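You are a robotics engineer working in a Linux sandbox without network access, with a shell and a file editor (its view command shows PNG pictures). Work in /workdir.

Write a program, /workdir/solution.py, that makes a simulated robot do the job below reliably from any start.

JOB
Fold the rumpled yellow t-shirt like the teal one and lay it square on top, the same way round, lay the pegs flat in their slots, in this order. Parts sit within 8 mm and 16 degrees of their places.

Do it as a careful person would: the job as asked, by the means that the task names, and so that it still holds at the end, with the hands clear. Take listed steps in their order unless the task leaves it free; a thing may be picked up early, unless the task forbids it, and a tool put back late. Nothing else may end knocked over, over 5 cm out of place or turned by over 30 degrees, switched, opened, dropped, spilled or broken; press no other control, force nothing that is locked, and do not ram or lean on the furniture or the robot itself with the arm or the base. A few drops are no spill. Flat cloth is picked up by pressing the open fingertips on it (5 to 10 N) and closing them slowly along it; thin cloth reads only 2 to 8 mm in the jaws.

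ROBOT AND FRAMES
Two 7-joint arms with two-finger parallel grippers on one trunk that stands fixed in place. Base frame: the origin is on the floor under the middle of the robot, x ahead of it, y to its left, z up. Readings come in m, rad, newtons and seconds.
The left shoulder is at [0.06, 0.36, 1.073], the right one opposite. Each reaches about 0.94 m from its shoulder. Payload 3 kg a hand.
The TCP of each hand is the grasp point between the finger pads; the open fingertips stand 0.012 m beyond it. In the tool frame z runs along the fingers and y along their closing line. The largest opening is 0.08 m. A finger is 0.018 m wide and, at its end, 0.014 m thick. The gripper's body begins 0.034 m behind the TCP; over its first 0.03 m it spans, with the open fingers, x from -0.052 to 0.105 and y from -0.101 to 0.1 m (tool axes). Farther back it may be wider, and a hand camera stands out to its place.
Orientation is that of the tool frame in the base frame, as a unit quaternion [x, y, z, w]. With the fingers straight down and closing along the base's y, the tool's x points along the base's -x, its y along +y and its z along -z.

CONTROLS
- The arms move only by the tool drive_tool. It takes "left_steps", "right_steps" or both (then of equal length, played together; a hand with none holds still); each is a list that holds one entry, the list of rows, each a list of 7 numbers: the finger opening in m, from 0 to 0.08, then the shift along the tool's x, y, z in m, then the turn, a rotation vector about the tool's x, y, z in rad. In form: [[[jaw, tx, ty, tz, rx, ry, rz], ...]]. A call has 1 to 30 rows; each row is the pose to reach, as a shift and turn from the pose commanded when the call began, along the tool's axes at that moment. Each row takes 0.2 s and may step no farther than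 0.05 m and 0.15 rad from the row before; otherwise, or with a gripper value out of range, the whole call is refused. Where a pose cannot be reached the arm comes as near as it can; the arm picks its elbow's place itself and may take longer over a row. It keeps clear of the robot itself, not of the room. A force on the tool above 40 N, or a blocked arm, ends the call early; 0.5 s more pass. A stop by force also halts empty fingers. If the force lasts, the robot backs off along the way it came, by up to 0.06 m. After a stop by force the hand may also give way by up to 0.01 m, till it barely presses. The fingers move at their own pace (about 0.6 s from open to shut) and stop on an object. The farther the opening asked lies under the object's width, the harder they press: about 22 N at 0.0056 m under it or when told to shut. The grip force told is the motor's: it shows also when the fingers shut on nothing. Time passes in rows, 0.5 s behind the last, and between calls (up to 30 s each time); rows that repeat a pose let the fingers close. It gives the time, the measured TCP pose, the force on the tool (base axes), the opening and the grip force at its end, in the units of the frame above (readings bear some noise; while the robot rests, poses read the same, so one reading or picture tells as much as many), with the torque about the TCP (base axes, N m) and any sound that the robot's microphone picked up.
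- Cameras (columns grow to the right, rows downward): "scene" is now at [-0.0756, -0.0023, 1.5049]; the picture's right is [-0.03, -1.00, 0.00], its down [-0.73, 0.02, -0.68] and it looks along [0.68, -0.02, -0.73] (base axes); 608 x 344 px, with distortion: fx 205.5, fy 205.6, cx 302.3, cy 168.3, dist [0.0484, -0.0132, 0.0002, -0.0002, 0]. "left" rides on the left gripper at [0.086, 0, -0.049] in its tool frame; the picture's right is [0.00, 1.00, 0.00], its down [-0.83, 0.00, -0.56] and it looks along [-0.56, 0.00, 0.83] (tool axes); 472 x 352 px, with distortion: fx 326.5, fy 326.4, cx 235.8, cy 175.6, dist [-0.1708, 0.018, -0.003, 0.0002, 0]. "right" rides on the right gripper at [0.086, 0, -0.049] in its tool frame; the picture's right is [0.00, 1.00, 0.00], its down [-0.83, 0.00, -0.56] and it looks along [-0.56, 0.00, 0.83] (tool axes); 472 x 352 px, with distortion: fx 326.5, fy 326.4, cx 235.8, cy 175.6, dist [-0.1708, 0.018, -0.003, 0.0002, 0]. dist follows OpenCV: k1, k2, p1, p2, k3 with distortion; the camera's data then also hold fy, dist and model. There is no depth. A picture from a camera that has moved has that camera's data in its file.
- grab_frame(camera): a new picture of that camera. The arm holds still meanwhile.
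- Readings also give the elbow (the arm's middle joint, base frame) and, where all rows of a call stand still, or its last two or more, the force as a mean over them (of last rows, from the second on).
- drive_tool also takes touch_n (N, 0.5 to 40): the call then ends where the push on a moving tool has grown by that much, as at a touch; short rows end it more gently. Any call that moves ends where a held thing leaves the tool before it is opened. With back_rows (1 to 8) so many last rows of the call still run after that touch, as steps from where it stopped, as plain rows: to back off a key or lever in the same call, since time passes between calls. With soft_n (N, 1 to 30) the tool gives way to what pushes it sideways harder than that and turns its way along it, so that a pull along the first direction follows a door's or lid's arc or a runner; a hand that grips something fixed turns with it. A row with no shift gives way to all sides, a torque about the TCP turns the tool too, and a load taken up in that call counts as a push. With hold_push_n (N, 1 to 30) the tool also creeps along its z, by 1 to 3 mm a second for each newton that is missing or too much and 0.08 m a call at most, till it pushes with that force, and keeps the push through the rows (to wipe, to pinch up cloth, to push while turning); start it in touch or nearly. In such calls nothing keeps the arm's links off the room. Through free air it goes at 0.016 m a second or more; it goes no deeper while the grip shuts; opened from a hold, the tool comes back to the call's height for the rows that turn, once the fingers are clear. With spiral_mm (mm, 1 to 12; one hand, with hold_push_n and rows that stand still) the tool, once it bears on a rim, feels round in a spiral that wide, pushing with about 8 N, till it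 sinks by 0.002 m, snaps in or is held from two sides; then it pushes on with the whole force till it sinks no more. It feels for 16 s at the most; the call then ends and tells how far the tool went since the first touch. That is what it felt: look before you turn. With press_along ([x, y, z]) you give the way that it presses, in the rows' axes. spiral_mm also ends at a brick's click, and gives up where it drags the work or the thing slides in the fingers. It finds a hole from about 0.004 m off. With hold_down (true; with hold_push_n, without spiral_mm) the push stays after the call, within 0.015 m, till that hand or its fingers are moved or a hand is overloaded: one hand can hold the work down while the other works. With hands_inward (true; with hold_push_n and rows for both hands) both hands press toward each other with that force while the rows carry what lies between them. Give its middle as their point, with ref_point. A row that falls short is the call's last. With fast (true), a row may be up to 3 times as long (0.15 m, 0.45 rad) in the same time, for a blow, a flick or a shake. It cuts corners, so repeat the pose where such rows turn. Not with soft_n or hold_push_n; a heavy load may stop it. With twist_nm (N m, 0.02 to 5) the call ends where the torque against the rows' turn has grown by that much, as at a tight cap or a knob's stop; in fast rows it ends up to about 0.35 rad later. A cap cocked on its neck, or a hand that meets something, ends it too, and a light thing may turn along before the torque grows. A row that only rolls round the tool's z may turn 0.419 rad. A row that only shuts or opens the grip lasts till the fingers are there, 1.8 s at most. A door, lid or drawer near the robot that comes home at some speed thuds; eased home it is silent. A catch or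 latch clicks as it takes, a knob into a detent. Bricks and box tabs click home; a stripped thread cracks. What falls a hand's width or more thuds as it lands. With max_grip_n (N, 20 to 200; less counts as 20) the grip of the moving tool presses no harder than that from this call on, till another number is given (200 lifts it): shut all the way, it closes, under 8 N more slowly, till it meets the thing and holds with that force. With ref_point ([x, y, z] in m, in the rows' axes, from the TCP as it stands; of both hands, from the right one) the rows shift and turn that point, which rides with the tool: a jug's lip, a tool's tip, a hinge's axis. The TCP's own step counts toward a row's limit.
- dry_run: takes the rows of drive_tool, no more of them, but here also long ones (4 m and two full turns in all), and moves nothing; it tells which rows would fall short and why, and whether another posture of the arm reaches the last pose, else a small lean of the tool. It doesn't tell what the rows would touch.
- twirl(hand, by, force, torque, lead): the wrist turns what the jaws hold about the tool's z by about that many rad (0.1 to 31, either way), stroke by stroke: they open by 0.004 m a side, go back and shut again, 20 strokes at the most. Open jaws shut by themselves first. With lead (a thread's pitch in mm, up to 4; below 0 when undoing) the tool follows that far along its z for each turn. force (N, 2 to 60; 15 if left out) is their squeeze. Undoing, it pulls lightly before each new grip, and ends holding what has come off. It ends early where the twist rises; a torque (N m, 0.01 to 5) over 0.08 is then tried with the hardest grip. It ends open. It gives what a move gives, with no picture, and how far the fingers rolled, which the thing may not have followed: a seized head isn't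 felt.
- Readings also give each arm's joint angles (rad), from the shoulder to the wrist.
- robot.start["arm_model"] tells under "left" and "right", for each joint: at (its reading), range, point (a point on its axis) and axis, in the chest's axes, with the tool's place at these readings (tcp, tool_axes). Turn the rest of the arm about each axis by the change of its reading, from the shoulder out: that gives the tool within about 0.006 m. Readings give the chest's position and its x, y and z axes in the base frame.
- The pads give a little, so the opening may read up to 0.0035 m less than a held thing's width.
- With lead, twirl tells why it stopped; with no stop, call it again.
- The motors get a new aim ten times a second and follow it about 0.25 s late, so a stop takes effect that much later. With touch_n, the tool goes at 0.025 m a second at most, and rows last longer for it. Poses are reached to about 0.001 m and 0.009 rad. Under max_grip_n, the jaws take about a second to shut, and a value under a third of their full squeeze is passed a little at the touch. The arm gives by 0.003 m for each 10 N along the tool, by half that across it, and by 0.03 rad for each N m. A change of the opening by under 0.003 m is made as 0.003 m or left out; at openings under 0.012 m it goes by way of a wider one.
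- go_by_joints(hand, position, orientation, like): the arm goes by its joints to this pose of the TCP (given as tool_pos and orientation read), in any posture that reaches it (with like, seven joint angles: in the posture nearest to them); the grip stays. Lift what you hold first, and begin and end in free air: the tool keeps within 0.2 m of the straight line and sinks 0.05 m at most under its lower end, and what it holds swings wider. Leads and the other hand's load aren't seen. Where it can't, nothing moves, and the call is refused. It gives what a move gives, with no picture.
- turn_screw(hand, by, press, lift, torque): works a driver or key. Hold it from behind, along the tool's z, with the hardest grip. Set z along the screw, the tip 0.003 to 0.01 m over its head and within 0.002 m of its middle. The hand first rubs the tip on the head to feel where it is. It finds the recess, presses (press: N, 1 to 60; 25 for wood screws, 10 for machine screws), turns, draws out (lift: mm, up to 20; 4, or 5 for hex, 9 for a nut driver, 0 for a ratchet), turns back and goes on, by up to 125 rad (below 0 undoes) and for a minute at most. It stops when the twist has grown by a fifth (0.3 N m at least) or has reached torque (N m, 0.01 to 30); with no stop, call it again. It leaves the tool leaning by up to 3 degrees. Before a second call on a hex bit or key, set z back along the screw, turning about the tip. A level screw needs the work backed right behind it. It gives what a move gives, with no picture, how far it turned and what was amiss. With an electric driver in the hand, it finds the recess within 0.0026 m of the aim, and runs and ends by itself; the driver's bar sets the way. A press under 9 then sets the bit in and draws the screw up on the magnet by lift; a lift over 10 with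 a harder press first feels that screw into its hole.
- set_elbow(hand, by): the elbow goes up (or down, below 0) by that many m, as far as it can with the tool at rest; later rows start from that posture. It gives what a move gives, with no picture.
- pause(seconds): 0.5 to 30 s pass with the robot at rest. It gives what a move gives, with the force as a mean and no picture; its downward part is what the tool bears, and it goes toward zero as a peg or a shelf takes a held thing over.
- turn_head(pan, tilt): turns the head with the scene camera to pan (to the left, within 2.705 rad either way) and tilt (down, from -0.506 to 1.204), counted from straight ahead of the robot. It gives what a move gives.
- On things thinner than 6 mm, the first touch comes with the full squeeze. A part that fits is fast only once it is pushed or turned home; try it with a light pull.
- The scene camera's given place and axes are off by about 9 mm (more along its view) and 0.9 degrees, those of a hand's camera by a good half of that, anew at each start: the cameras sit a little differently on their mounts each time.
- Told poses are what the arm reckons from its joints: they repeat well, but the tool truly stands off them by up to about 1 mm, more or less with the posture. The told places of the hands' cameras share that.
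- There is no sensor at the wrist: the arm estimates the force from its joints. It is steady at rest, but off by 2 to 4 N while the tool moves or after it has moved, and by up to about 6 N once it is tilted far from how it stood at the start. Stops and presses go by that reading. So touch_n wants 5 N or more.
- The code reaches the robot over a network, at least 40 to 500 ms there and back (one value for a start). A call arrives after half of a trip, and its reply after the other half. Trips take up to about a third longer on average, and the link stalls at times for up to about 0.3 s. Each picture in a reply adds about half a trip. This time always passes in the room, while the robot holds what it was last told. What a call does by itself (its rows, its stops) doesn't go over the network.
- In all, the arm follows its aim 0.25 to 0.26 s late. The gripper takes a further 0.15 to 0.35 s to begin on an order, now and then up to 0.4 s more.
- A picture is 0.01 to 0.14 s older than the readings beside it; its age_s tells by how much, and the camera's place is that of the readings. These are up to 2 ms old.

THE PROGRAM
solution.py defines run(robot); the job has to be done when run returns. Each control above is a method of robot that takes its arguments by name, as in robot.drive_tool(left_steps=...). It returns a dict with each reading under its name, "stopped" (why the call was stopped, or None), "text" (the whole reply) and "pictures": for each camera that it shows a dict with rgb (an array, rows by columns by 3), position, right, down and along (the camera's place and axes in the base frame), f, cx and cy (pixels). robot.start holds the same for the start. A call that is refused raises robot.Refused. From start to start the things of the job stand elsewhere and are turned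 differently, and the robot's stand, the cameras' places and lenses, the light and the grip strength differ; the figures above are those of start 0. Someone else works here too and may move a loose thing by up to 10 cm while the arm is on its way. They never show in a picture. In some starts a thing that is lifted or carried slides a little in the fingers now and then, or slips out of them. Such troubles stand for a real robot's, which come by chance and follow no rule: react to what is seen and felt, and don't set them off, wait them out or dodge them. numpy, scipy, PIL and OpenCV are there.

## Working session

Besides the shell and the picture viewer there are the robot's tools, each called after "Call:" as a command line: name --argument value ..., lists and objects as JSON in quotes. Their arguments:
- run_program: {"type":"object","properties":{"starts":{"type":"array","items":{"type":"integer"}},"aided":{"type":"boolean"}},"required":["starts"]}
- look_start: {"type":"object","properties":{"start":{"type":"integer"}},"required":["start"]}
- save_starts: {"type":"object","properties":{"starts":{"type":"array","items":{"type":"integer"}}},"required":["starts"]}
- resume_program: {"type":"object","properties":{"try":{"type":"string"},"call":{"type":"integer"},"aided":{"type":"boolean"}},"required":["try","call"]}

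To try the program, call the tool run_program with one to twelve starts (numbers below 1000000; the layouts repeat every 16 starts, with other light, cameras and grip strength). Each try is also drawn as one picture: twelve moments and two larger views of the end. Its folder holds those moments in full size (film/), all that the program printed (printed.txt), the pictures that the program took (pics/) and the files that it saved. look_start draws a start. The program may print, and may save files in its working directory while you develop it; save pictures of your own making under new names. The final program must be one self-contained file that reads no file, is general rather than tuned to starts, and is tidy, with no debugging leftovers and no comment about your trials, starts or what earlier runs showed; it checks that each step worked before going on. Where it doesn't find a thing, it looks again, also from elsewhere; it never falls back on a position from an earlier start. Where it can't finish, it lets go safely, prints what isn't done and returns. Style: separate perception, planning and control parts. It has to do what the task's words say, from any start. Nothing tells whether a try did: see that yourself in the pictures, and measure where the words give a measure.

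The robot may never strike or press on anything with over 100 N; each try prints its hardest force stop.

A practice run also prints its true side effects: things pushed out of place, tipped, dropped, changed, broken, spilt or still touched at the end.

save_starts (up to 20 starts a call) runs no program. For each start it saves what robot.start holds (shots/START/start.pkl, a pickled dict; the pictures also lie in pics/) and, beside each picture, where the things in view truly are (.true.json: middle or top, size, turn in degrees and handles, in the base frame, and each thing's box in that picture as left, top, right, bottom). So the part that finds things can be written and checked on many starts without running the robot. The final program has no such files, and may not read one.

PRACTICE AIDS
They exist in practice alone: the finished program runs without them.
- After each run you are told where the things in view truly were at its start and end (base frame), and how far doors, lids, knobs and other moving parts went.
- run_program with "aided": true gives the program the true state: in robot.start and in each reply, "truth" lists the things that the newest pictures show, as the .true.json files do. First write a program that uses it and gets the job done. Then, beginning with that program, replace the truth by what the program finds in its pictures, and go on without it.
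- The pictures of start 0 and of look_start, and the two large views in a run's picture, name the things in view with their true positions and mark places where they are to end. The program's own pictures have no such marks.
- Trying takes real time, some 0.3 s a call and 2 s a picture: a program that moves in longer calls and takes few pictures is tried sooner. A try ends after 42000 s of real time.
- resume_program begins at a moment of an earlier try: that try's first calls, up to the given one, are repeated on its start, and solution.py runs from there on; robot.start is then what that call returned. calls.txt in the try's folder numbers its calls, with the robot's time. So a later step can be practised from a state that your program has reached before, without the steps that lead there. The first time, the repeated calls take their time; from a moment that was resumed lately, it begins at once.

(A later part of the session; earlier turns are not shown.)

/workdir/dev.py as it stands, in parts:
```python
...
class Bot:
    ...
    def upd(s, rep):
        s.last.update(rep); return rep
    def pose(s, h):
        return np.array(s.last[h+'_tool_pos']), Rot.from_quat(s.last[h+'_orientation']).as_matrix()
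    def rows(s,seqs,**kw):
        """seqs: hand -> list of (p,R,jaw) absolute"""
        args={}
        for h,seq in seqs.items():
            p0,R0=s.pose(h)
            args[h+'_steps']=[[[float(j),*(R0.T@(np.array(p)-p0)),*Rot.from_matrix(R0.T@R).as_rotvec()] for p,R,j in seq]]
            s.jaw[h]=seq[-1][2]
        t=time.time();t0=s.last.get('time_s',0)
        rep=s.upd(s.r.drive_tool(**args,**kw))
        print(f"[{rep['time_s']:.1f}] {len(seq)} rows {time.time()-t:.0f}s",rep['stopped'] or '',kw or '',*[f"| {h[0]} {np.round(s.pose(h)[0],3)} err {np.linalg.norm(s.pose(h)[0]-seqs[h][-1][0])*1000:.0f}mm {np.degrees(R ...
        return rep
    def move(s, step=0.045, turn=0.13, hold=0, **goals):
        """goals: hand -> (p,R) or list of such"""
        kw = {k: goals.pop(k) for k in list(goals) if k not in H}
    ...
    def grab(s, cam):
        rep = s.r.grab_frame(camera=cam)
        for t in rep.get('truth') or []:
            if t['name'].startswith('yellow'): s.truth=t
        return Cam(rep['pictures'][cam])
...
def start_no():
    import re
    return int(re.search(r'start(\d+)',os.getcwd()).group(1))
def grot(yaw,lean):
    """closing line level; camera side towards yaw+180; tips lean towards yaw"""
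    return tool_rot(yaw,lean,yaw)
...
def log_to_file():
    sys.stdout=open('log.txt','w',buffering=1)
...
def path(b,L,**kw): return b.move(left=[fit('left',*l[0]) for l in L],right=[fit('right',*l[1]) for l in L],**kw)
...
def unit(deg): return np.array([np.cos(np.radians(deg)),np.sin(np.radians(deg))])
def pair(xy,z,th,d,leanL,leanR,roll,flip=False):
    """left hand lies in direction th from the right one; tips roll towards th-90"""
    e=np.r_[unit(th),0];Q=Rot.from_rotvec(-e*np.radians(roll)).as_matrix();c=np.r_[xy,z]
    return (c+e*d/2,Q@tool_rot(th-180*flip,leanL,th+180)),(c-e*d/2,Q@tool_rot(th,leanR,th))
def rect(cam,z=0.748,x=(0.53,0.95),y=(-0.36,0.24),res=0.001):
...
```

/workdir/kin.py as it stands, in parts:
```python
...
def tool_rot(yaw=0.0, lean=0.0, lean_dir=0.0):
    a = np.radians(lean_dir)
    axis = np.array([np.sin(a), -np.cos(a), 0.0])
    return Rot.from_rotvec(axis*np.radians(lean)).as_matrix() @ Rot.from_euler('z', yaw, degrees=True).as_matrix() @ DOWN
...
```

View /workdir/v/a.png

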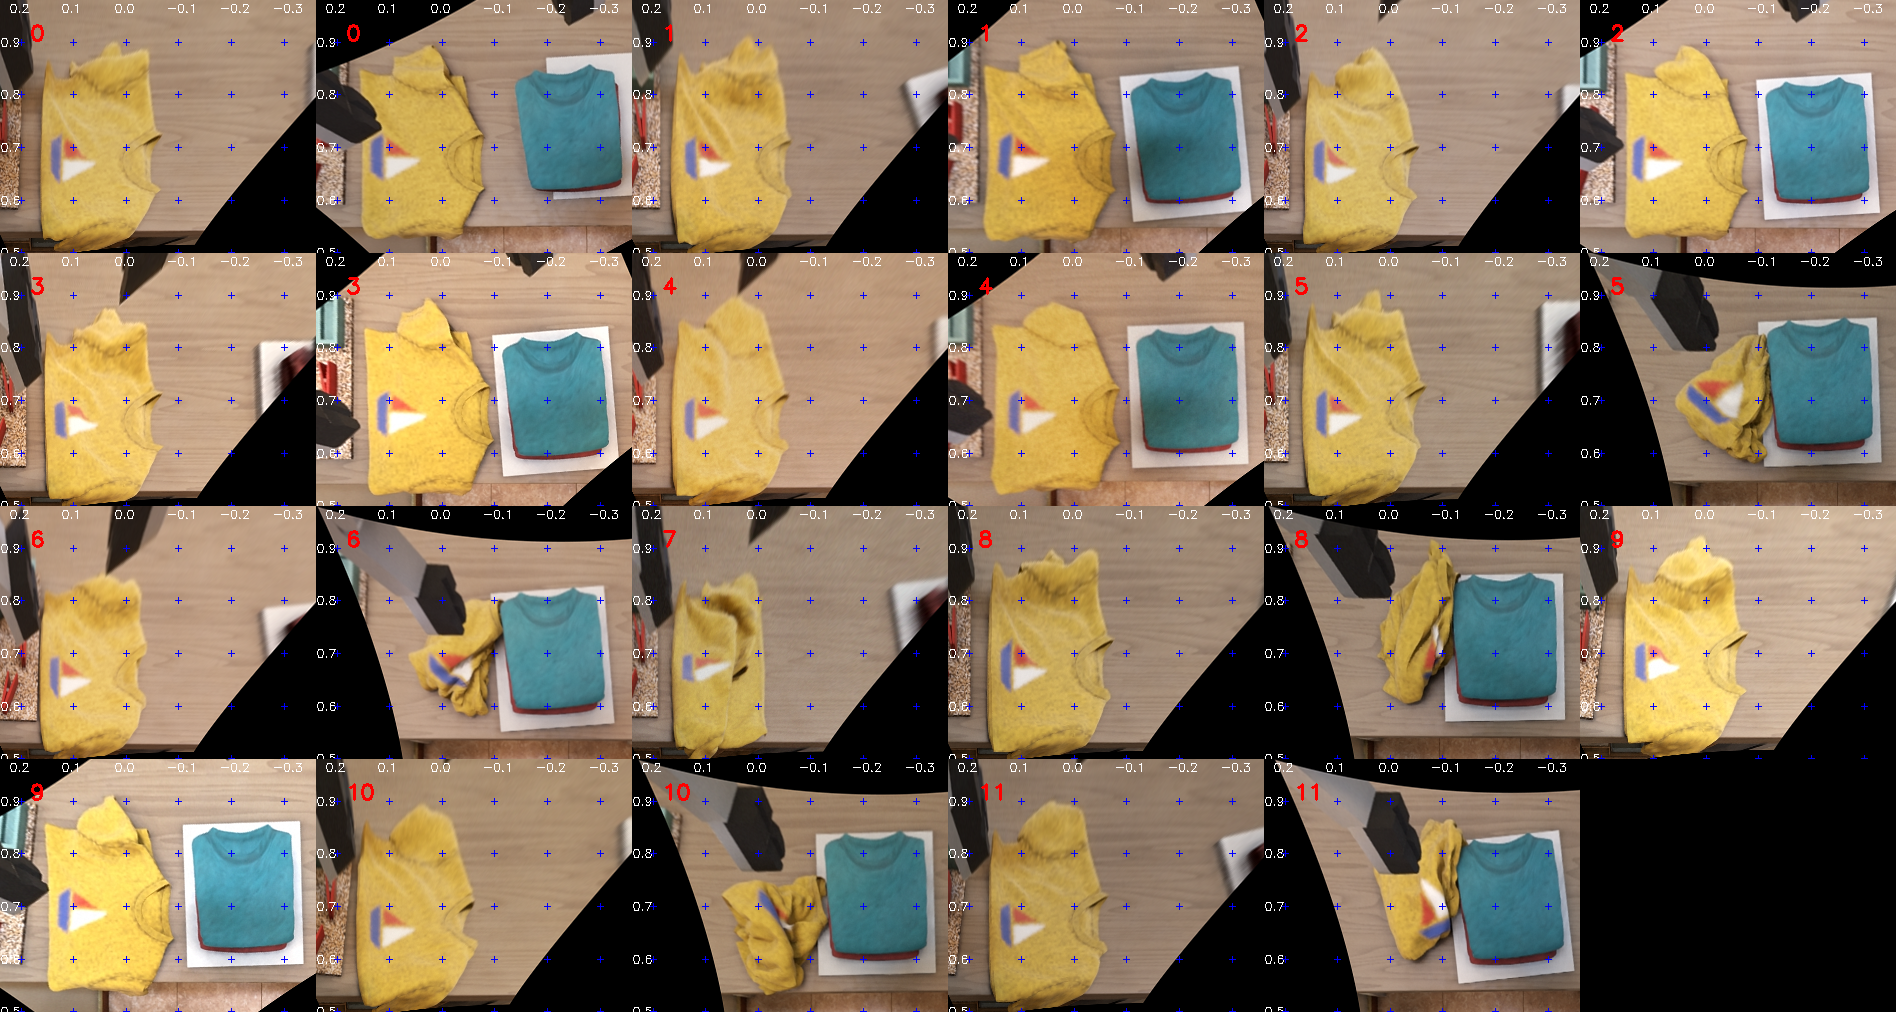

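```bash
cd /workdir; cat > lg.sh <<'EOF'
#!/bin/bash
sed 's/F\[[^]]*\]//g; s/.press_along[^}]*//; s/; the commanded pose is now the measured one//; s/(the readings are from after the stop)//; s/err //g; s/  */ /g; s/ rows [0-9]*s//' "$@"
EOF
chmod +x lg.sh; ./lg.sh runs/015_start4/log.txt | cut -c1-200 | tail -n +9;  for s in 0 2 5 6 8 10; do echo == $s; ./lg.sh runs/015_start$s/log.txt | grep -E "stopped|hold_push|UNREA" | tail -n +3| cut -c1-210 | head -4; done
```

```text
[24.1] 13 | l [0.551 0.219 1.002] 2mm 0deg o0.0394 e0.34,1.39 | r [ 0.5 -0.101 1.12 ] 1mm 0deg o0.0797 e-0.33,1.39
[28.5] 16 | l [0.769 0.078 0.757] 2mm 0deg o0.0394 e0.23,1.13 | r [ 0.775 -0.199 0.757] 2mm 0deg o0.0398 e-0.29,1.17
[30.7] 3 {'hold_push_n': 7} | l [0.77 0.078 0.755] 3mm 0deg o0.0022 e0.23,1.13 | r [ 0.775 -0.199 0.755] 2mm 0deg o0.0034 e-0.29,1.17
[36.1] 23 | l [ 0.82 -0.07 1.037] 3mm 0deg o0.0022 e0.23,1.20 | r [ 0.544 -0.071 1.036] 4mm 0deg o0.0032 e-0.30,1.39
[40.4] 14 | l [0.821 0.15 0.774] 2mm 0deg o0.0022 e0.36,1.14 | r [0.546 0.15 0.775] 1mm 1deg o0.0032 e-0.13,1.17
[41.7] 1 | l [0.821 0.15 0.773] 1mm 0deg o0.0301 e0.36,1.14 | r [0.545 0.15 0.775] 0mm 0deg o0.0302 e-0.13,1.17
[43.3] 4 | l [0.813 0.171 0.897] 1mm 0deg o0.0301 e0.38,1.22 | r [0.533 0.171 0.899] 1mm 0deg o0.0302 e-0.14,1.22
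[45.1] 9 stopped in row 1 (left hand): the arm was blocked | l [0.813 0.169 0.9 ] 386mm 27deg o0.0301 e0.44,1.17 | r [0.532 0.171 0.899] 213mm 38deg o0.0302 e-0.14,1.22
{'name': 'yellow t-shirt', 'centre': [0.687, 0.054, 0.744], 'corners': [[0.538, -0.031, 0.737], [0.872, -0.013, 0.758], [0.846, 0.146, 0.763], [0.524, 0.152, 0.754]], 'top_z': 0.771, 'own_corners': [[
fold -1.0060505988161803 0.1636229249011858 len 0.2285876818901714
[49.3] 15 | r [ 0.622 -0.449 1. ] 2mm 0deg o0.0796 e-0.38,1.37
off -0.015283041161096838
[52.8] 13 | r [ 0.773 -0.645 0.755] 0mm 0deg o0.0796 e-0.50,1.08
[57.8] 21 | r [ 0.736 -0.331 0.757] 2mm 0deg o0.0796 e-0.39,1.21
[62.4] 19 | r [ 0.561 -0.205 1.078] 2mm 0deg o0.0796 e-0.33,1.38
[('folded tea', [0.721, -0.219], -87.0), ('folded red', [0.721, -0.214], -90.0), ('white laun', [0.718, -0.215], -88.0)]
[64.3] 18 stopped in row 3 (left hand): the arm was blocked | l [0.796 0.17 0.909] 151mm 90deg o0.0601 e0.44,1.19 | r [ 0.58 -0.184 1.058] 385mm 85deg o0.0596 e-0.33,1.37
[66.3] 3 {'hold_push_n': 7} | l [0.796 0.166 0.903] 7mm 0deg o0.0 e0.44,1.19 | r [ 0.579 -0.185 1.052] 6mm 0deg o0.0 e-0.33,1.37
[70.5] 16 | l [0.725 0.14 1.035] 1mm 0deg o0.0 e0.44,1.25 | r [ 0.739 -0.033 1.036] 1mm 0deg o0.0 e-0.28,1.26
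[74.4] 15 | l [0.631 0.023 1.177] 100mm 28deg o0.0 e0.37,1.35 | r [ 0.781 -0.05 1.175] 16mm 22deg o0.0 e-0.29,1.27
[76.0] 17 | l [0.631 0.015 1.171] 394mm 36deg o0.0 e0.37,1.35 | r [ 0.783 -0.064 1.156] 314mm 33deg o0.0 e-0.30,1.27
[78.0] 19 | l [0.63 0.003 1.16 ] 372mm 25deg o0.0 e0.36,1.34 | r [ 0.783 -0.079 1.138] 322mm 22deg o0.0 e-0.33,1.25
[79.5] 1 | l [0.63 0.003 1.16 ] 1mm 0deg o0.025 e0.36,1.34 | r [ 0.783 -0.079 1.138] 0mm 0deg o0.025 e-0.33,1.25
[81.7] 4 | l [0.618 0.024 1.248] 11mm 0deg o0.025 e0.36,1.36 | r [ 0.773 -0.073 1.218] 21mm 0deg o0.025 e-0.25,1.21
[86.5] 23 stopped in row 20 (left hand): the arm was blocked (forearm on something outside) | l [0.511 0.12 1.103] 61mm 7deg o0.0797 e0.45,1.37 | r [ 0.608 -0.186 1.096] 68mm 38deg o0.0797 e-0.35,1.37
rect [0.685 0.012] [0.309 0.207] -1.0 out [0.002 0.009] [0.013 0.006]
teal [ 0.721 -0.219] 3.0 {'name': 'yellow t-shirt', 'centre': [0.687, 0.054, 0.744], 'corners': [[0.538, -0.031, 0.737], [0.872, -0.013, 0.758], [0.846, 0.146, 0.763], [0.524, 0.152, 0.754]], 'top_z':
[89.9] 7 | r [ 0.461 -0.218 0.93 ] 2mm 0deg o0.0797 e-0.30,1.39
[92.1] 5 stopped in row 2 (left hand): the arm was blocked | l [0.51 0.122 1.102] 174mm 7deg o0.0797 e0.44,1.38 | r [ 0.464 -0.215 0.93 ] 191mm 35deg o0.0797 e-0.30,1.39
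off -0.01236318010044925
[97.3] 18 | r [ 0.67 -0.077 0.91 ] 157mm 11deg o0.0797 e-0.22,1.28
[104.1] 30 | r [ 0.745 -0.378 0.756] 1mm 1deg o0.0797 e-0.25,1.18
[108.5] 18 | r [ 0.559 -0.506 1.078] 2mm 0deg o0.0797 e-0.38,1.38
[('folded tea', [0.761, -0.503], -89.0), ('folded red', [0.76, -0.5], -91.0), ('white laun', [0.758, -0.5], -90.0)]
00:23:53
== 0
[47.0] 9 stopped in row 1 (left hand): the arm was blocked | l [0.813 0.169 0.899] 386mm 27deg o0.0298 e0.44,1.17 | r [0.533 0.17 0.898] 213mm 39deg o0.0302 e-0.13,1.23
[64.8] 18 stopped in row 2 (left hand): the arm was blocked | l [0.808 0.17 0.903] 148mm 93deg o0.0497 e0.44,1.18 | r [ 0.568 -0.198 1.07 ] 405mm 89deg o0.0497 e-0.33,1.38
[66.8] 3 {'hold_push_n': 7} | l [0.808 0.167 0.897] 7mm 0deg o0.0 e0.44,1.18 | r [ 0.566 -0.198 1.066] 4mm 0deg o0.0 e-0.33,1.38
UNREACHABLE left [ 0.64158202 -0.38631274 0.965 ]
== 2
[44.9] 9 stopped in row 1 (left hand): the arm was blocked | l [0.814 0.169 0.901] 386mm 27deg o0.0297 e0.45,1.17 | r [0.532 0.17 0.9 ] 212mm 38deg o0.03 e-0.15,1.22
[51.4] 13 stopped in row 8 (right hand): the force on the tool passed its limit at 79 N | r [ 0.717 -0.628 0.922] 168mm 7deg o0.0799 e-0.49,1.26
[64.8] 18 stopped in row 2 (left hand): the arm was blocked | l [0.812 0.168 0.903] 150mm 93deg o0.0794 e0.44,1.18 | r [ 0.563 -0.202 1.077] 414mm 90deg o0.0799 e-0.34,1.38
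[66.6] 3 {'hold_push_n': 7} | l [0.813 0.167 0.897] 6mm 0deg o0.0 e0.44,1.17 | r [ 0.561 -0.204 1.071] 7mm 1deg o0.0 e-0.34,1.38
== 5
[49.6] 9 stopped in row 1 (left hand): the arm was blocked | l [0.814 0.169 0.899] 387mm 27deg o0.0304 e0.44,1.18 | r [0.532 0.172 0.899] 214mm 39deg o0.0298 e-0.14,1.22
[74.0] 3 {'hold_push_n': 7} | l [0.773 0.147 0.757] 6mm 0deg o0.0068 e0.39,1.11 | r [ 0.775 -0.026 0.757] 6mm 0deg o0.0071 e-0.25,1.10
[84.9] 4 stopped in row 4 (left hand): the arm was blocked (arm near the other arm) | l [ 0.611 -0.035 1.193] 24mm 0deg o0.0245 e0.33,1.35 | r [ 0.78 -0.099 1.178] 22mm 0deg o0.0248 e-0.30,1.23
[103.3] 18 stopped in row 2 (right hand): the force on the tool passed its limit at 42 N | r [ 0.75 -0.308 0.766] 391mm 94deg o0.08 e-0.16,1.12
== 6
[50.6] 9 stopped in row 1 (left hand): the arm was blocked | l [0.814 0.169 0.899] 387mm 27deg o0.0295 e0.44,1.18 | r [0.532 0.172 0.9 ] 213mm 39deg o0.0295 e-0.13,1.23
[79.7] 3 {'hold_push_n': 7} | l [0.778 0.142 0.756] 6mm 0deg o0.006 e0.39,1.10 | r [ 0.775 -0.017 0.758] 4mm 0deg o0.0065 e-0.24,1.10
== 8
[52.5] 9 stopped in row 1 (left hand): the arm was blocked | l [0.811 0.167 0.901] 385mm 27deg o0.0298 e0.43,1.18 | r [0.532 0.172 0.899] 213mm 39deg o0.0298 e-0.14,1.22
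[59.1] 12 stopped in row 7 (right hand): the force on the tool passed its limit at 85 N | r [ 0.746 -0.631 0.919] 165mm 5deg o0.08 e-0.48,1.24
[81.2] 3 {'hold_push_n': 7} | l [0.782 0.144 0.756] 6mm 0deg o0.0064 e0.38,1.10 | r [ 0.778 -0.035 0.758] 4mm 0deg o0.0061 e-0.25,1.11
[111.4] 20 stopped in row 2 (right hand): the force on the tool passed its limit at 43 N | r [ 0.772 -0.359 0.766] 403mm 108deg o0.0794 e-0.19,1.10
== 10
[54.2] 9 stopped in row 1 (left hand): the arm was blocked | l [0.812 0.165 0.902] 385mm 27deg o0.0296 e0.44,1.18 | r [0.531 0.171 0.898] 214mm 39deg o0.0296 e-0.14,1.22
[82.7] 3 {'hold_push_n': 7} | l [0.768 0.142 0.757] 5mm 0deg o0.0065 e0.40,1.11 | r [ 0.767 -0.018 0.757] 4mm 1deg o0.0065 e-0.25,1.10
[95.3] 4 stopped in row 4 (left hand): the arm was blocked (arm near the other arm) | l [ 0.625 -0.026 1.193] 28mm 0deg o0.0255 e0.34,1.34 | r [ 0.777 -0.1 1.174] 27mm 0deg o0.0251 e-0.30,1.22
```

```bash
cd /workdir
python - <<'EOF'
s=open('/workdir/dev.py').read()
s=s.replace("""    e=np.r_[unit(th),0];Q=Rot.from_rotvec(-e*np.radians(roll)).as_matrix();c=np.r_[xy,z]
    return (c+e*d/2,Q@tool_rot(th-180*flip,leanL,th+180)),(c-e*d/2,Q@tool_rot(th,leanR,th))""","""    e=np.r_[unit(th),0];QL,QR=[Rot.from_rotvec(-e*np.radians(r)).as_matrix() for r in np.broadcast_to(roll,2)];c=np.r_[xy,z]
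    return (c+e*d/2,QL@tool_rot(th-180*flip,leanL,th+180)),(c-e*d/2,QR@tool_rot(th,leanR,th))""")
open('/workdir/dev.py','w').write(s)
EOF
cat > solution.py <<'EOF'
import sys; sys.path.insert(0,'/workdir')
from dev import *
def run(robot):
    log_to_file()
    b = Bot(robot); s=start_no()
    def go(W,**k):
        for w in W: path(b,[w],**k)
    b.move(right=([0.50,-0.45,1.08],grot(-60,0)));rep=robot.grab_frame(camera='right');print([t for t in rep['truth'] if 'door' in t['name']])
    b.move(right=([0.55,-0.25,1.08],grot(45,0)))
    d=0.277
    path(b,[pair((0.77,-0.06),0.9,90,d,0,0,0)])
    path(b,[pair((0.70,-0.05),1.08,90,d,0,0,0),pair((0.68,-0.05),1.08,45,d,0,10,0),pair((0.683,-0.07),1.04,0,d,-10,18,15)])
    path(b,[pair((0.683,y),z,0,d,-10,15,ro) for y,z,ro in[(-0.075,0.96,20),(0.04,0.84,(15,25)),(0.15,0.775,(10,25))]],step=0.03)
    b.move(left=(b.pose('left')[0]+[0,0.01,0.08],None),right=(b.pose('right')[0]+[0,0.01,0.08],None))
    b.move(right=([0.55,-0.12,1.0],grot(0,-15)))
    b.move(left=([0.56,0.14,1.08],grot(0,-15)))
    print(b.upd(robot.set_elbow(hand='left',by=0.1))['text'][:200],b.last['left_elbow'],b.last['time_s'])
    d=0.17;m=np.array([0.775,0.07])
    b.move(left=([0.74,0.16,0.95],grot(-20,0)),right=([0.70,-0.1,0.95],grot(30,0)))
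    path(b,[pair(m,0.86,90,d,6,0,0,True),pair(m,0.79,90,d,6,0,0,True)])
    psi=[5,5,0,-10][s%4];tc=np.array([0.70,-0.205]);rl=[-40,-55,-50,-45][s%4];ll=[15,15,5,10][s%4]
    def over(t,h,ro=rl): return pair(tc+unit(psi+90)*t,0.80+h,psi+180,d,ll,0,(ro,0),True)
    go([pair((0.72,0.05),1.12,100,d,10,0,0,True),pair((0.71,-0.01),1.16,140,d,12,0,(rl/2,0),True),over(0.15,0.37)])
    go([over(0.0875,0.275),over(0.0275,0.215),over(-0.1325,0.165),over(-0.0325,0.15),over(0.0275,0.105),over(0.073,0.08)],step=0.035)
    b.grab('scene')
    b.move(left=(b.pose('left')[0]-0.06*b.pose('left')[1][:,2],None),right=(b.pose('right')[0]+[0,0,0.06],None))
    b.move(left=([0.50,0.12,1.0],grot(0,0)))
    b.move(right=[([0.66,-0.2,1.0],grot(100,0)),([0.56,-0.2,1.06],grot(0,-15))])
EOF
```

```text
(no output)
```

Call:
run_program --starts '[0,1,2,3]' --aided true

```text
start 0: the program ran to its end; ended at 46 s after 25 calls; force stops 0; side effects: none; picture: runs/016_start0/film.png
truly, at the start (base frame, m): yellow t-shirt middle [0.821, -0.126, 0.772], its own corners (two of the hem, then the upper outer ends) [[0.742, -0.13, 0.741], [0.814, -0.122, 0.741], [0.87, -0.224, 0.741], [0.766, -0.049, 0.741]], the middle of its top edge [0.905, -0.148, 0.745], 21% lying open; peg holder middle [0.862, 0.3, 0.753], turned -92.0 degrees; red peg middle [0.747, 0.37, 0.754], turned -8.0 degrees; red peg middle [0.745, 0.304, 0.754], turned -178.0 degrees; red peg middle [0.742, 0.238, 0.754], turned 3.0 degrees; red peg middle [0.643, 0.348, 0.754], turned 167.0 degrees; red peg middle [0.64, 0.268, 0.754], turned -16.0 degrees; cork mat middle [0.757, 0.304, 0.743], turned -92.0 degrees
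truly, at the end (base frame, m): yellow t-shirt middle [0.821, -0.126, 0.772], its own corners (two of the hem, then the upper outer ends) [[0.742, -0.13, 0.741], [0.814, -0.122, 0.741], [0.87, -0.224, 0.741], [0.766, -0.049, 0.741]], the middle of its top edge [0.905, -0.148, 0.745], 21% lying open; peg holder middle [0.862, 0.3, 0.753], turned -92.0 degrees; red peg middle [0.747, 0.37, 0.754], turned -8.0 degrees; red peg middle [0.745, 0.304, 0.754], turned -178.0 degrees; red peg middle [0.742, 0.238, 0.754], turned 3.0 degrees; red peg middle [0.643, 0.348, 0.754], turned 167.0 degrees; red peg middle [0.64, 0.268, 0.754], turned -16.0 degrees; cork mat middle [0.757, 0.304, 0.743], turned -92.0 degrees
truly, parts that move: hall door lever turns from 0 (shut) to 40 (open) degrees: -0 at the start, -0 to -0 on the way, -0 at the end; hall door turns from 0 (shut) to 100 (open) degrees: 0 at the start, 0 to 0 on the way, 0 at the end

start 1: the program ran to its end; ended at 46 s after 25 calls; force stops 0; side effects: none; picture: runs/016_start1/film.png
truly, at the start (base frame, m): yellow t-shirt middle [0.821, -0.126, 0.772], its own corners (two of the hem, then the upper outer ends) [[0.742, -0.13, 0.741], [0.814, -0.122, 0.741], [0.87, -0.225, 0.741], [0.766, -0.049, 0.741]], the middle of its top edge [0.905, -0.149, 0.745], 21% lying open; peg holder middle [0.864, 0.285, 0.753], turned -90.0 degrees; red peg middle [0.748, 0.352, 0.754], turned -6.0 degrees; red peg middle [0.747, 0.286, 0.754], turned -176.0 degrees; red peg middle [0.747, 0.22, 0.754], turned 5.0 degrees; red peg middle [0.645, 0.327, 0.754], turned 169.0 degrees; red peg middle [0.644, 0.247, 0.754], turned -14.0 degrees
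truly, at the end (base frame, m): yellow t-shirt middle [0.821, -0.126, 0.772], its own corners (two of the hem, then the upper outer ends) [[0.742, -0.13, 0.741], [0.814, -0.122, 0.741], [0.87, -0.225, 0.741], [0.766, -0.049, 0.741]], the middle of its top edge [0.905, -0.149, 0.745], 21% lying open; peg holder middle [0.865, 0.29, 0.753], turned -91.0 degrees; red peg middle [0.748, 0.352, 0.754], turned -6.0 degrees; red peg middle [0.747, 0.286, 0.754], turned -176.0 degrees; red peg middle [0.747, 0.22, 0.754], turned 5.0 degrees; red peg middle [0.645, 0.327, 0.754], turned 169.0 degrees; red peg middle [0.644, 0.247, 0.754], turned -14.0 degrees; cork mat middle [0.759, 0.286, 0.743], turned -90.0 degrees
truly, parts that move: hall door turns from 0 (shut) to 100 (open) degrees: 0 at the start, 0 to 0 on the way, 0 at the end

start 2: the program ran to its end; ended at 41 s after 25 calls; force stops 0; side effects: none; picture: runs/016_start2/film.png
truly, at the start (base frame, m): yellow t-shirt middle [0.821, -0.126, 0.772], its own corners (two of the hem, then the upper outer ends) [[0.742, -0.13, 0.741], [0.814, -0.122, 0.741], [0.87, -0.224, 0.741], [0.766, -0.049, 0.741]], the middle of its top edge [0.905, -0.148, 0.745], 21% lying open; peg holder middle [0.863, 0.295, 0.753], turned -90.0 degrees; red peg middle [0.746, 0.361, 0.754], turned -6.0 degrees; red peg middle [0.746, 0.295, 0.754], turned -176.0 degrees; red peg middle [0.746, 0.229, 0.754], turned 5.0 degrees; red peg middle [0.643, 0.335, 0.754], turned 169.0 degrees; red peg middle [0.643, 0.255, 0.754], turned -14.0 degrees; cork mat middle [0.758, 0.295, 0.743], turned -90.0 degrees
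truly, at the end (base frame, m): yellow t-shirt middle [0.821, -0.126, 0.772], its own corners (two of the hem, then the upper outer ends) [[0.742, -0.13, 0.741], [0.814, -0.122, 0.741], [0.87, -0.224, 0.741], [0.766, -0.049, 0.741]], the middle of its top edge [0.905, -0.148, 0.745], 21% lying open; peg holder middle [0.863, 0.295, 0.753], turned -90.0 degrees; red peg middle [0.746, 0.361, 0.754], turned -6.0 degrees; red peg middle [0.746, 0.295, 0.754], turned -176.0 degrees; red peg middle [0.746, 0.229, 0.754], turned 5.0 degrees; red peg middle [0.643, 0.335, 0.754], turned 169.0 degrees; red peg middle [0.643, 0.255, 0.754], turned -14.0 degrees; cork mat middle [0.758, 0.295, 0.743], turned -90.0 degrees
truly, parts that move: hall door turns from 0 (shut) to 100 (open) degrees: 0 at the start, 0 to 0 on the way, 0 at the end

start 3: the program ran to its end; ended at 48 s after 25 calls; force stops 0; side effects: none; picture: runs/016_start3/film.png
truly, at the start (base frame, m): yellow t-shirt middle [0.821, -0.126, 0.772], its own corners (two of the hem, then the upper outer ends) [[0.742, -0.13, 0.741], [0.814, -0.122, 0.741], [0.87, -0.225, 0.741], [0.766, -0.049, 0.741]], the middle of its top edge [0.905, -0.149, 0.745], 21% lying open; peg holder middle [0.863, 0.295, 0.753], turned -90.0 degrees; red peg middle [0.746, 0.361, 0.754], turned -6.0 degrees; red peg middle [0.746, 0.295, 0.754], turned -176.0 degrees; red peg middle [0.746, 0.229, 0.754], turned 5.0 degrees; red peg middle [0.643, 0.335, 0.754], turned 169.0 degrees; red peg middle [0.643, 0.255, 0.754], turned -14.0 degrees; cork mat middle [0.758, 0.295, 0.743], turned -90.0 degrees
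truly, at the end (base frame, m): yellow t-shirt middle [0.821, -0.126, 0.772], its own corners (two of the hem, then the upper outer ends) [[0.742, -0.13, 0.741], [0.814, -0.122, 0.741], [0.87, -0.225, 0.741], [0.766, -0.049, 0.741]], the middle of its top edge [0.905, -0.149, 0.745], 21% lying open; peg holder middle [0.863, 0.295, 0.753], turned -90.0 degrees; red peg middle [0.746, 0.361, 0.754], turned -6.0 degrees; red peg middle [0.746, 0.295, 0.754], turned -176.0 degrees; red peg middle [0.746, 0.229, 0.754], turned 5.0 degrees; red peg middle [0.643, 0.335, 0.754], turned 169.0 degrees; red peg middle [0.643, 0.255, 0.754], turned -14.0 degrees; cork mat middle [0.758, 0.295, 0.743], turned -90.0 degrees
truly, parts that move: hall door lever turns from 0 (shut) to 40 (open) degrees: -0 at the start, -0 to -0 on the way, -0 at the end; hall door turns from 0 (shut) to 100 (open) degrees: 0 at the start, 0 to 0 on the way, 0 at the end
```

```bash
cd /workdir; ./lg.sh runs/016_start0/log.txt | sed 's/o0\.[0-9]*//g' | cut -c1-700 | head -11; for s in 0 1 2 3; do echo == $s; ./lg.sh runs/016_start$s/log.txt | sed 's/o0\.[0-9]*//g' | cut -c1-170 | tail -13; done
```

```text
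[3.3] 9 | r [ 0.5 -0.449 1.08 ] 1mm 0deg  e-0.38,1.40
[{'name': 'hall door lever', 'centre': [0.589, -0.834, 1.021], 'handles': [[0.558, -0.912, 1.022]], 'moves': 'turns', 'axis': [0.0, -1.0, 0.0], 'pivot': [0.628, -0.854, 1.02], 'now': -0.0, 'shut_open': [0.0, 40.0]}, {'name': 'hall door', 'centre': [0.3, -0.834, 0.999], 'handles': [[0.572, -0.914, 0.978]], 'moves': 'turns', 'axis': [0.0, 0.0, -1.0], 'pivot': [-0.092, -0.858, 1.0], 'now': 0.0, 'shut_open': [0.0, 100.0]}]
[8.3] 15 | r [ 0.55 -0.251 1.078] 2mm 0deg  e-0.36,1.40
[11.8] 13 | l [0.77 0.079 0.901] 1mm 1deg  e0.26,1.21 | r [ 0.769 -0.2 0.9 ] 1mm 1deg  e-0.29,1.25
[16.6] 19 | l [ 0.82 -0.07 1.04] 1mm 0deg  e0.25,1.20 | r [ 0.545 -0.071 1.041] 2mm 0deg  e-0.31,1.39
[21.0] 14 | l [0.822 0.149 0.774] 1mm 0deg  e0.34,1.14 | r [0.544 0.151 0.775] 1mm 0deg  e-0.12,1.17
[22.2] 2 | l [0.822 0.159 0.854] 1mm 0deg  e0.36,1.19 | r [0.544 0.16 0.854] 1mm 0deg  e-0.13,1.21
[23.3] 8 | r [0.545 0.149 0.862] 303mm 37deg  e-0.14,1.22
[25.7] 8 | l [0.561 0.141 1.08 ] 2mm 0deg  e0.34,1.37
time_s: 26.8
left_tool_pos: [0.5608, 0.1408, 1.0803]
== 0
[29.1] 15 stopped in row 3 (left hand): the arm was blocked (arm near the other arm) | l [0.578 0.142 1.066] 340mm 87deg  e0.35,1.37 | r [0.56 0.133 0.862] 271mm 83deg  e
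[32.3] 13 stopped in row 2 (left hand): the arm was blocked (arm near the other arm) | l [0.578 0.141 1.068] 137mm 77deg  e0.35,1.37 | r [0.559 0.134 0.866] 351mm 91deg  
[33.5] 18 | l [0.586 0.131 1.079] 132mm 37deg  e0.35,1.37 | r [0.574 0.12 0.888] 386mm 119deg  e-0.04,1.12
[34.7] 22 | l [0.586 0.121 1.083] 205mm 47deg  e0.34,1.37 | r [0.577 0.118 0.891] 379mm 161deg  e-0.04,1.13
[35.9] 22 | l [0.587 0.11 1.082] 237mm 45deg  e0.34,1.37 | r [0.58 0.114 0.894] 349mm 160deg  e-0.04,1.13
[37.0] 22 | l [0.589 0.097 1.08 ] 290mm 43deg  e0.34,1.37 | r [0.587 0.104 0.898] 356mm 155deg  e-0.04,1.14
[38.0] 21 | l [0.591 0.076 1.074] 436mm 43deg  e0.34,1.37 | r [0.588 0.103 0.898] 484mm 154deg  e-0.04,1.14
[39.0] 21 | l [0.594 0.063 1.073] 332mm 39deg  e0.34,1.36 | r [0.594 0.089 0.896] 377mm 148deg  e-0.04,1.14
[40.0] 20 stopped in row 1 (left hand): the arm was blocked (hand on the other arm) | l [0.594 0.063 1.072] 300mm 39deg  e0.34,1.36 | r [0.595 0.088 0.896] 319mm 149deg  
[41.0] 20 | l [0.596 0.055 1.068] 271mm 38deg  e0.34,1.36 | r [0.598 0.081 0.891] 274mm 145deg  e-0.04,1.15
[43.2] 2 | l [0.598 0.059 1.093] 35mm 1deg  e0.34,1.36 | r [0.599 0.084 0.916] 35mm 1deg  e-0.04,1.03
[44.4] 4 | l [0.596 0.061 1.091] 145mm 13deg  e0.34,1.37
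[45.4] 23 | r [0.598 0.083 0.915] 321mm 55deg  e-0.04,1.03
== 1
[28.7] 15 stopped in row 1 (left hand): the arm was blocked (arm near the other arm) | l [0.576 0.144 1.068] 342mm 90deg  e0.35,1.37 | r [0.562 0.121 0.871] 265mm 86deg  
[30.6] 13 | l [0.586 0.142 1.072] 128mm 75deg  e0.35,1.37 | r [0.562 0.121 0.871] 340mm 96deg  e-0.16,1.25
[31.6] 18 | l [0.59 0.137 1.077] 136mm 41deg  e0.35,1.36 | r [0.563 0.12 0.872] 402mm 132deg  e-0.17,1.25
[33.8] 24 | l [0.591 0.121 1.085] 203mm 57deg  e0.35,1.37 | r [0.571 0.113 0.885] 384mm 168deg  e-0.11,1.24
[36.0] 23 | l [0.592 0.098 1.085] 224mm 52deg  e0.35,1.37 | r [0.58 0.104 0.893] 343mm 163deg  e-0.06,1.19
[37.0] 22 | l [0.593 0.086 1.08 ] 280mm 50deg  e0.34,1.37 | r [0.586 0.096 0.896] 351mm 159deg  e-0.06,1.19
[38.0] 22 | l [0.595 0.067 1.076] 428mm 48deg  e0.34,1.37 | r [0.588 0.091 0.897] 474mm 158deg  e-0.07,1.20
[39.0] 22 stopped in row 2 (left hand): the arm was blocked (arm near the other arm) | l [0.595 0.067 1.076] 337mm 48deg  e0.34,1.37 | r [0.589 0.09 0.897] 381mm 158deg  
[40.0] 22 stopped in row 1 (left hand): the arm was blocked (arm near the other arm) | l [0.595 0.068 1.076] 305mm 48deg  e0.34,1.37 | r [0.588 0.091 0.897] 325mm 158deg 
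[41.0] 22 stopped in row 1 (left hand): the arm was blocked (arm near the other arm) | l [0.595 0.068 1.076] 285mm 48deg  e0.34,1.37 | r [0.588 0.091 0.897] 288mm 158deg 
[43.8] 2 | l [0.601 0.082 1.134] 0mm 0deg  e0.34,1.37 | r [0.588 0.091 0.945] 12mm 0deg  e-0.03,1.07
[44.8] 4 | l [0.594 0.085 1.124] 160mm 15deg  e0.34,1.38
[45.8] 25 | r [0.588 0.091 0.945] 314mm 44deg  e-0.03,1.07
== 2
[27.4] 15 stopped in row 1 (left hand): the arm was blocked (arm near the other arm) | l [0.576 0.142 1.069] 343mm 90deg  e0.34,1.37 | r [0.562 0.118 0.871] 264mm 86deg  
[28.9] 13 | l [0.585 0.141 1.072] 129mm 75deg  e0.34,1.37 | r [0.561 0.118 0.871] 339mm 95deg  e-0.16,1.25
[29.7] 18 | l [0.589 0.135 1.077] 135mm 40deg  e0.34,1.37 | r [0.561 0.118 0.871] 403mm 133deg  e-0.16,1.25
[31.7] 23 | l [0.592 0.118 1.085] 195mm 47deg  e0.34,1.37 | r [0.571 0.111 0.884] 394mm 163deg  e-0.10,1.24
[33.3] 23 | l [0.594 0.098 1.084] 217mm 43deg  e0.34,1.37 | r [0.58 0.1 0.892] 350mm 158deg  e-0.07,1.20
[34.3] 22 | l [0.594 0.086 1.082] 272mm 41deg  e0.34,1.36 | r [0.587 0.092 0.896] 355mm 154deg  e-0.07,1.21
[35.0] 21 | l [0.595 0.066 1.075] 418mm 39deg  e0.34,1.36 | r [0.588 0.089 0.896] 475mm 153deg  e-0.07,1.21
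[35.8] 21 | l [0.596 0.06 1.073] 323mm 39deg  e0.34,1.36 | r [0.588 0.089 0.895] 385mm 154deg  e-0.07,1.21
[37.3] 21 stopped in row 2 (left hand): the arm was blocked (hand on the other arm) | l [0.596 0.058 1.073] 290mm 39deg  e0.34,1.36 | r [0.589 0.088 0.896] 330mm 152deg  
[38.1] 21 | l [0.6 0.053 1.07 ] 266mm 38deg  e0.34,1.36 | r [0.596 0.079 0.892] 284mm 145deg  e-0.04,1.15
[39.1] 2 | l [0.601 0.06 1.096] 34mm 1deg  e0.34,1.36 | r [0.598 0.077 0.901] 50mm 2deg  e-0.05,1.15
[39.9] 4 | l [0.598 0.062 1.092] 147mm 17deg  e0.34,1.36
[40.6] 24 | r [0.598 0.077 0.902] 322mm 49deg  e-0.05,1.15
== 3
[30.8] 15 | l [0.581 0.142 1.059] 331mm 84deg  e0.35,1.36 | r [0.572 0.127 0.861] 258mm 78deg  e-0.16,1.24
[32.0] 12 | l [0.591 0.141 1.064] 127mm 69deg  e0.35,1.36 | r [0.572 0.126 0.861] 345mm 88deg  e-0.16,1.24
[33.1] 17 | l [0.594 0.136 1.07 ] 138mm 35deg  e0.35,1.36 | r [0.572 0.127 0.861] 409mm 125deg  e-0.16,1.24
[35.8] 21 | l [0.599 0.118 1.08 ] 189mm 43deg  e0.35,1.36 | r [0.583 0.117 0.875] 417mm 145deg  e-0.08,1.21
[36.9] 20 | l [0.6 0.107 1.08 ] 214mm 41deg  e0.35,1.36 | r [0.587 0.112 0.88 ] 378mm 145deg  e-0.08,1.22
[38.2] 20 | l [0.602 0.095 1.076] 266mm 39deg  e0.35,1.36 | r [0.59 0.106 0.882] 383mm 144deg  e-0.09,1.22
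[39.3] 20 | l [0.601 0.073 1.071] 408mm 37deg  e0.35,1.36 | r [0.593 0.099 0.883] 486mm 141deg  e-0.09,1.23
[40.6] 19 | l [0.602 0.064 1.067] 310mm 36deg  e0.35,1.35 | r [0.596 0.094 0.884] 397mm 140deg  e-0.09,1.23
[41.6] 19 stopped in row 1 (left hand): the arm was blocked (arm near the other arm) | l [0.602 0.064 1.067] 280mm 36deg  e0.35,1.35 | r [0.595 0.094 0.884] 347mm 140deg 
[42.6] 19 stopped in row 1 (left hand): the arm was blocked (arm near the other arm) | l [0.602 0.064 1.067] 263mm 36deg  e0.35,1.35 | r [0.595 0.094 0.884] 315mm 140deg 
[45.7] 2 | l [0.604 0.066 1.081] 46mm 1deg  e0.35,1.36 | r [0.594 0.094 0.908] 36mm 0deg  e-0.04,1.05
[46.8] 4 | l [0.604 0.066 1.082] 143mm 19deg  e0.35,1.36
[48.2] 24 | r [0.596 0.094 0.91 ] 332mm 47deg  e-0.04,1.05
```

```bash
cd /workdir; python - <<'EOF'
s=open('/workdir/dev.py').read()
s=s.replace("""for h in seqs],flush=True)
""","""for h in seqs],flush=True)
        if max(np.linalg.norm(s.pose(h)[0]-seqs[h][-1][0]) for h in seqs)>0.015: print('   SHORT',[l for l in rep['text'].split('\\n') if not l.startswith(('left_','right_','time_s','chest','head'))])
""")
open('/workdir/dev.py','w').write(s)
s=open('/workdir/solution.py').read()
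s=s.replace("b.move(right=([0.55,-0.12,1.0],grot(0,-15)))","b.move(right=[([0.50,0.0,0.88],None),([0.55,-0.15,1.0],grot(0,-15))])")
s=s.replace("b.move(right=([0.50,-0.45,1.08],grot(-60,0)));rep=robot.grab_frame(camera='right');print([t for t in rep['truth'] if 'door' in t['name']])","b.jaw={'left':0.03,'right':0.03}")
s=s.replace("['text'][:200]","['stopped']")
open('/workdir/solution.py','w').write(s)
EOF
```

```text
(no output)
```

Call:
run_program --starts '[0,1,2]'

```text
start 0: the program ran to its end; ended at 57 s after 23 calls; force stops 0; side effects: none; picture: runs/017_start0/film.png
truly, at the start (base frame, m): yellow t-shirt middle [0.821, -0.126, 0.772], its own corners (two of the hem, then the upper outer ends) [[0.742, -0.13, 0.741], [0.814, -0.122, 0.741], [0.87, -0.224, 0.741], [0.766, -0.049, 0.741]], the middle of its top edge [0.905, -0.148, 0.745], 21% lying open; peg holder middle [0.862, 0.3, 0.753], turned -92.0 degrees; red peg middle [0.747, 0.37, 0.754], turned -8.0 degrees; red peg middle [0.745, 0.304, 0.754], turned -178.0 degrees; red peg middle [0.742, 0.238, 0.754], turned 3.0 degrees; red peg middle [0.643, 0.348, 0.754], turned 167.0 degrees; red peg middle [0.64, 0.268, 0.754], turned -16.0 degrees; cork mat middle [0.757, 0.304, 0.743], turned -92.0 degrees
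truly, at the end (base frame, m): yellow t-shirt middle [0.821, -0.126, 0.772], its own corners (two of the hem, then the upper outer ends) [[0.742, -0.13, 0.741], [0.814, -0.122, 0.741], [0.87, -0.224, 0.741], [0.766, -0.049, 0.741]], the middle of its top edge [0.905, -0.148, 0.745], 21% lying open; peg holder middle [0.862, 0.3, 0.753], turned -92.0 degrees; red peg middle [0.747, 0.37, 0.754], turned -8.0 degrees; red peg middle [0.745, 0.304, 0.754], turned -178.0 degrees; red peg middle [0.742, 0.238, 0.754], turned 3.0 degrees; red peg middle [0.643, 0.348, 0.754], turned 167.0 degrees; red peg middle [0.64, 0.268, 0.754], turned -16.0 degrees; cork mat middle [0.757, 0.304, 0.743], turned -92.0 degrees

start 1: the program ran to its end; ended at 61 s after 23 calls; force stops 0; side effects: none; picture: runs/017_start1/film.png
truly, at the start (base frame, m): yellow t-shirt middle [0.821, -0.126, 0.772], its own corners (two of the hem, then the upper outer ends) [[0.742, -0.13, 0.741], [0.814, -0.122, 0.741], [0.87, -0.225, 0.741], [0.766, -0.049, 0.741]], the middle of its top edge [0.905, -0.149, 0.745], 21% lying open; peg holder middle [0.864, 0.285, 0.753], turned -90.0 degrees; red peg middle [0.748, 0.352, 0.754], turned -6.0 degrees; red peg middle [0.747, 0.286, 0.754], turned -176.0 degrees; red peg middle [0.747, 0.22, 0.754], turned 5.0 degrees; red peg middle [0.645, 0.327, 0.754], turned 169.0 degrees; red peg middle [0.644, 0.247, 0.754], turned -14.0 degrees
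truly, at the end (base frame, m): yellow t-shirt middle [0.821, -0.126, 0.772], its own corners (two of the hem, then the upper outer ends) [[0.742, -0.13, 0.741], [0.814, -0.122, 0.741], [0.87, -0.225, 0.741], [0.766, -0.049, 0.741]], the middle of its top edge [0.905, -0.149, 0.745], 21% lying open; peg holder middle [0.864, 0.285, 0.753], turned -90.0 degrees; red peg middle [0.748, 0.352, 0.754], turned -6.0 degrees; red peg middle [0.747, 0.286, 0.754], turned -176.0 degrees; red peg middle [0.747, 0.22, 0.754], turned 5.0 degrees; red peg middle [0.645, 0.327, 0.754], turned 169.0 degrees; red peg middle [0.644, 0.247, 0.754], turned -14.0 degrees; cork mat middle [0.759, 0.286, 0.743], turned -90.0 degrees; folded teal t-shirt middle [0.757, -0.46, 0.777], turned -71.0 degrees; folded red t-shirt middle [0.754, -0.455, 0.756], turned -74.0 degrees

start 2: the program ran to its end; ended at 53 s after 23 calls; force stops 0; side effects: none; picture: runs/017_start2/film.png
truly, at the start (base frame, m): yellow t-shirt middle [0.821, -0.126, 0.772], its own corners (two of the hem, then the upper outer ends) [[0.742, -0.13, 0.741], [0.814, -0.122, 0.741], [0.87, -0.224, 0.741], [0.766, -0.049, 0.741]], the middle of its top edge [0.905, -0.148, 0.745], 21% lying open; peg holder middle [0.863, 0.295, 0.753], turned -90.0 degrees; red peg middle [0.746, 0.361, 0.754], turned -6.0 degrees; red peg middle [0.746, 0.295, 0.754], turned -176.0 degrees; red peg middle [0.746, 0.229, 0.754], turned 5.0 degrees; red peg middle [0.643, 0.335, 0.754], turned 169.0 degrees; red peg middle [0.643, 0.255, 0.754], turned -14.0 degrees; cork mat middle [0.758, 0.295, 0.743], turned -90.0 degrees
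truly, at the end (base frame, m): yellow t-shirt middle [0.821, -0.126, 0.772], its own corners (two of the hem, then the upper outer ends) [[0.742, -0.13, 0.741], [0.814, -0.122, 0.741], [0.87, -0.224, 0.741], [0.766, -0.049, 0.741]], the middle of its top edge [0.905, -0.148, 0.745], 21% lying open; peg holder middle [0.863, 0.295, 0.753], turned -90.0 degrees; red peg middle [0.746, 0.361, 0.754], turned -6.0 degrees; red peg middle [0.746, 0.295, 0.754], turned -176.0 degrees; red peg middle [0.746, 0.229, 0.754], turned 5.0 degrees; red peg middle [0.643, 0.335, 0.754], turned 169.0 degrees; red peg middle [0.643, 0.255, 0.754], turned -14.0 degrees; cork mat middle [0.758, 0.295, 0.743], turned -90.0 degrees
```

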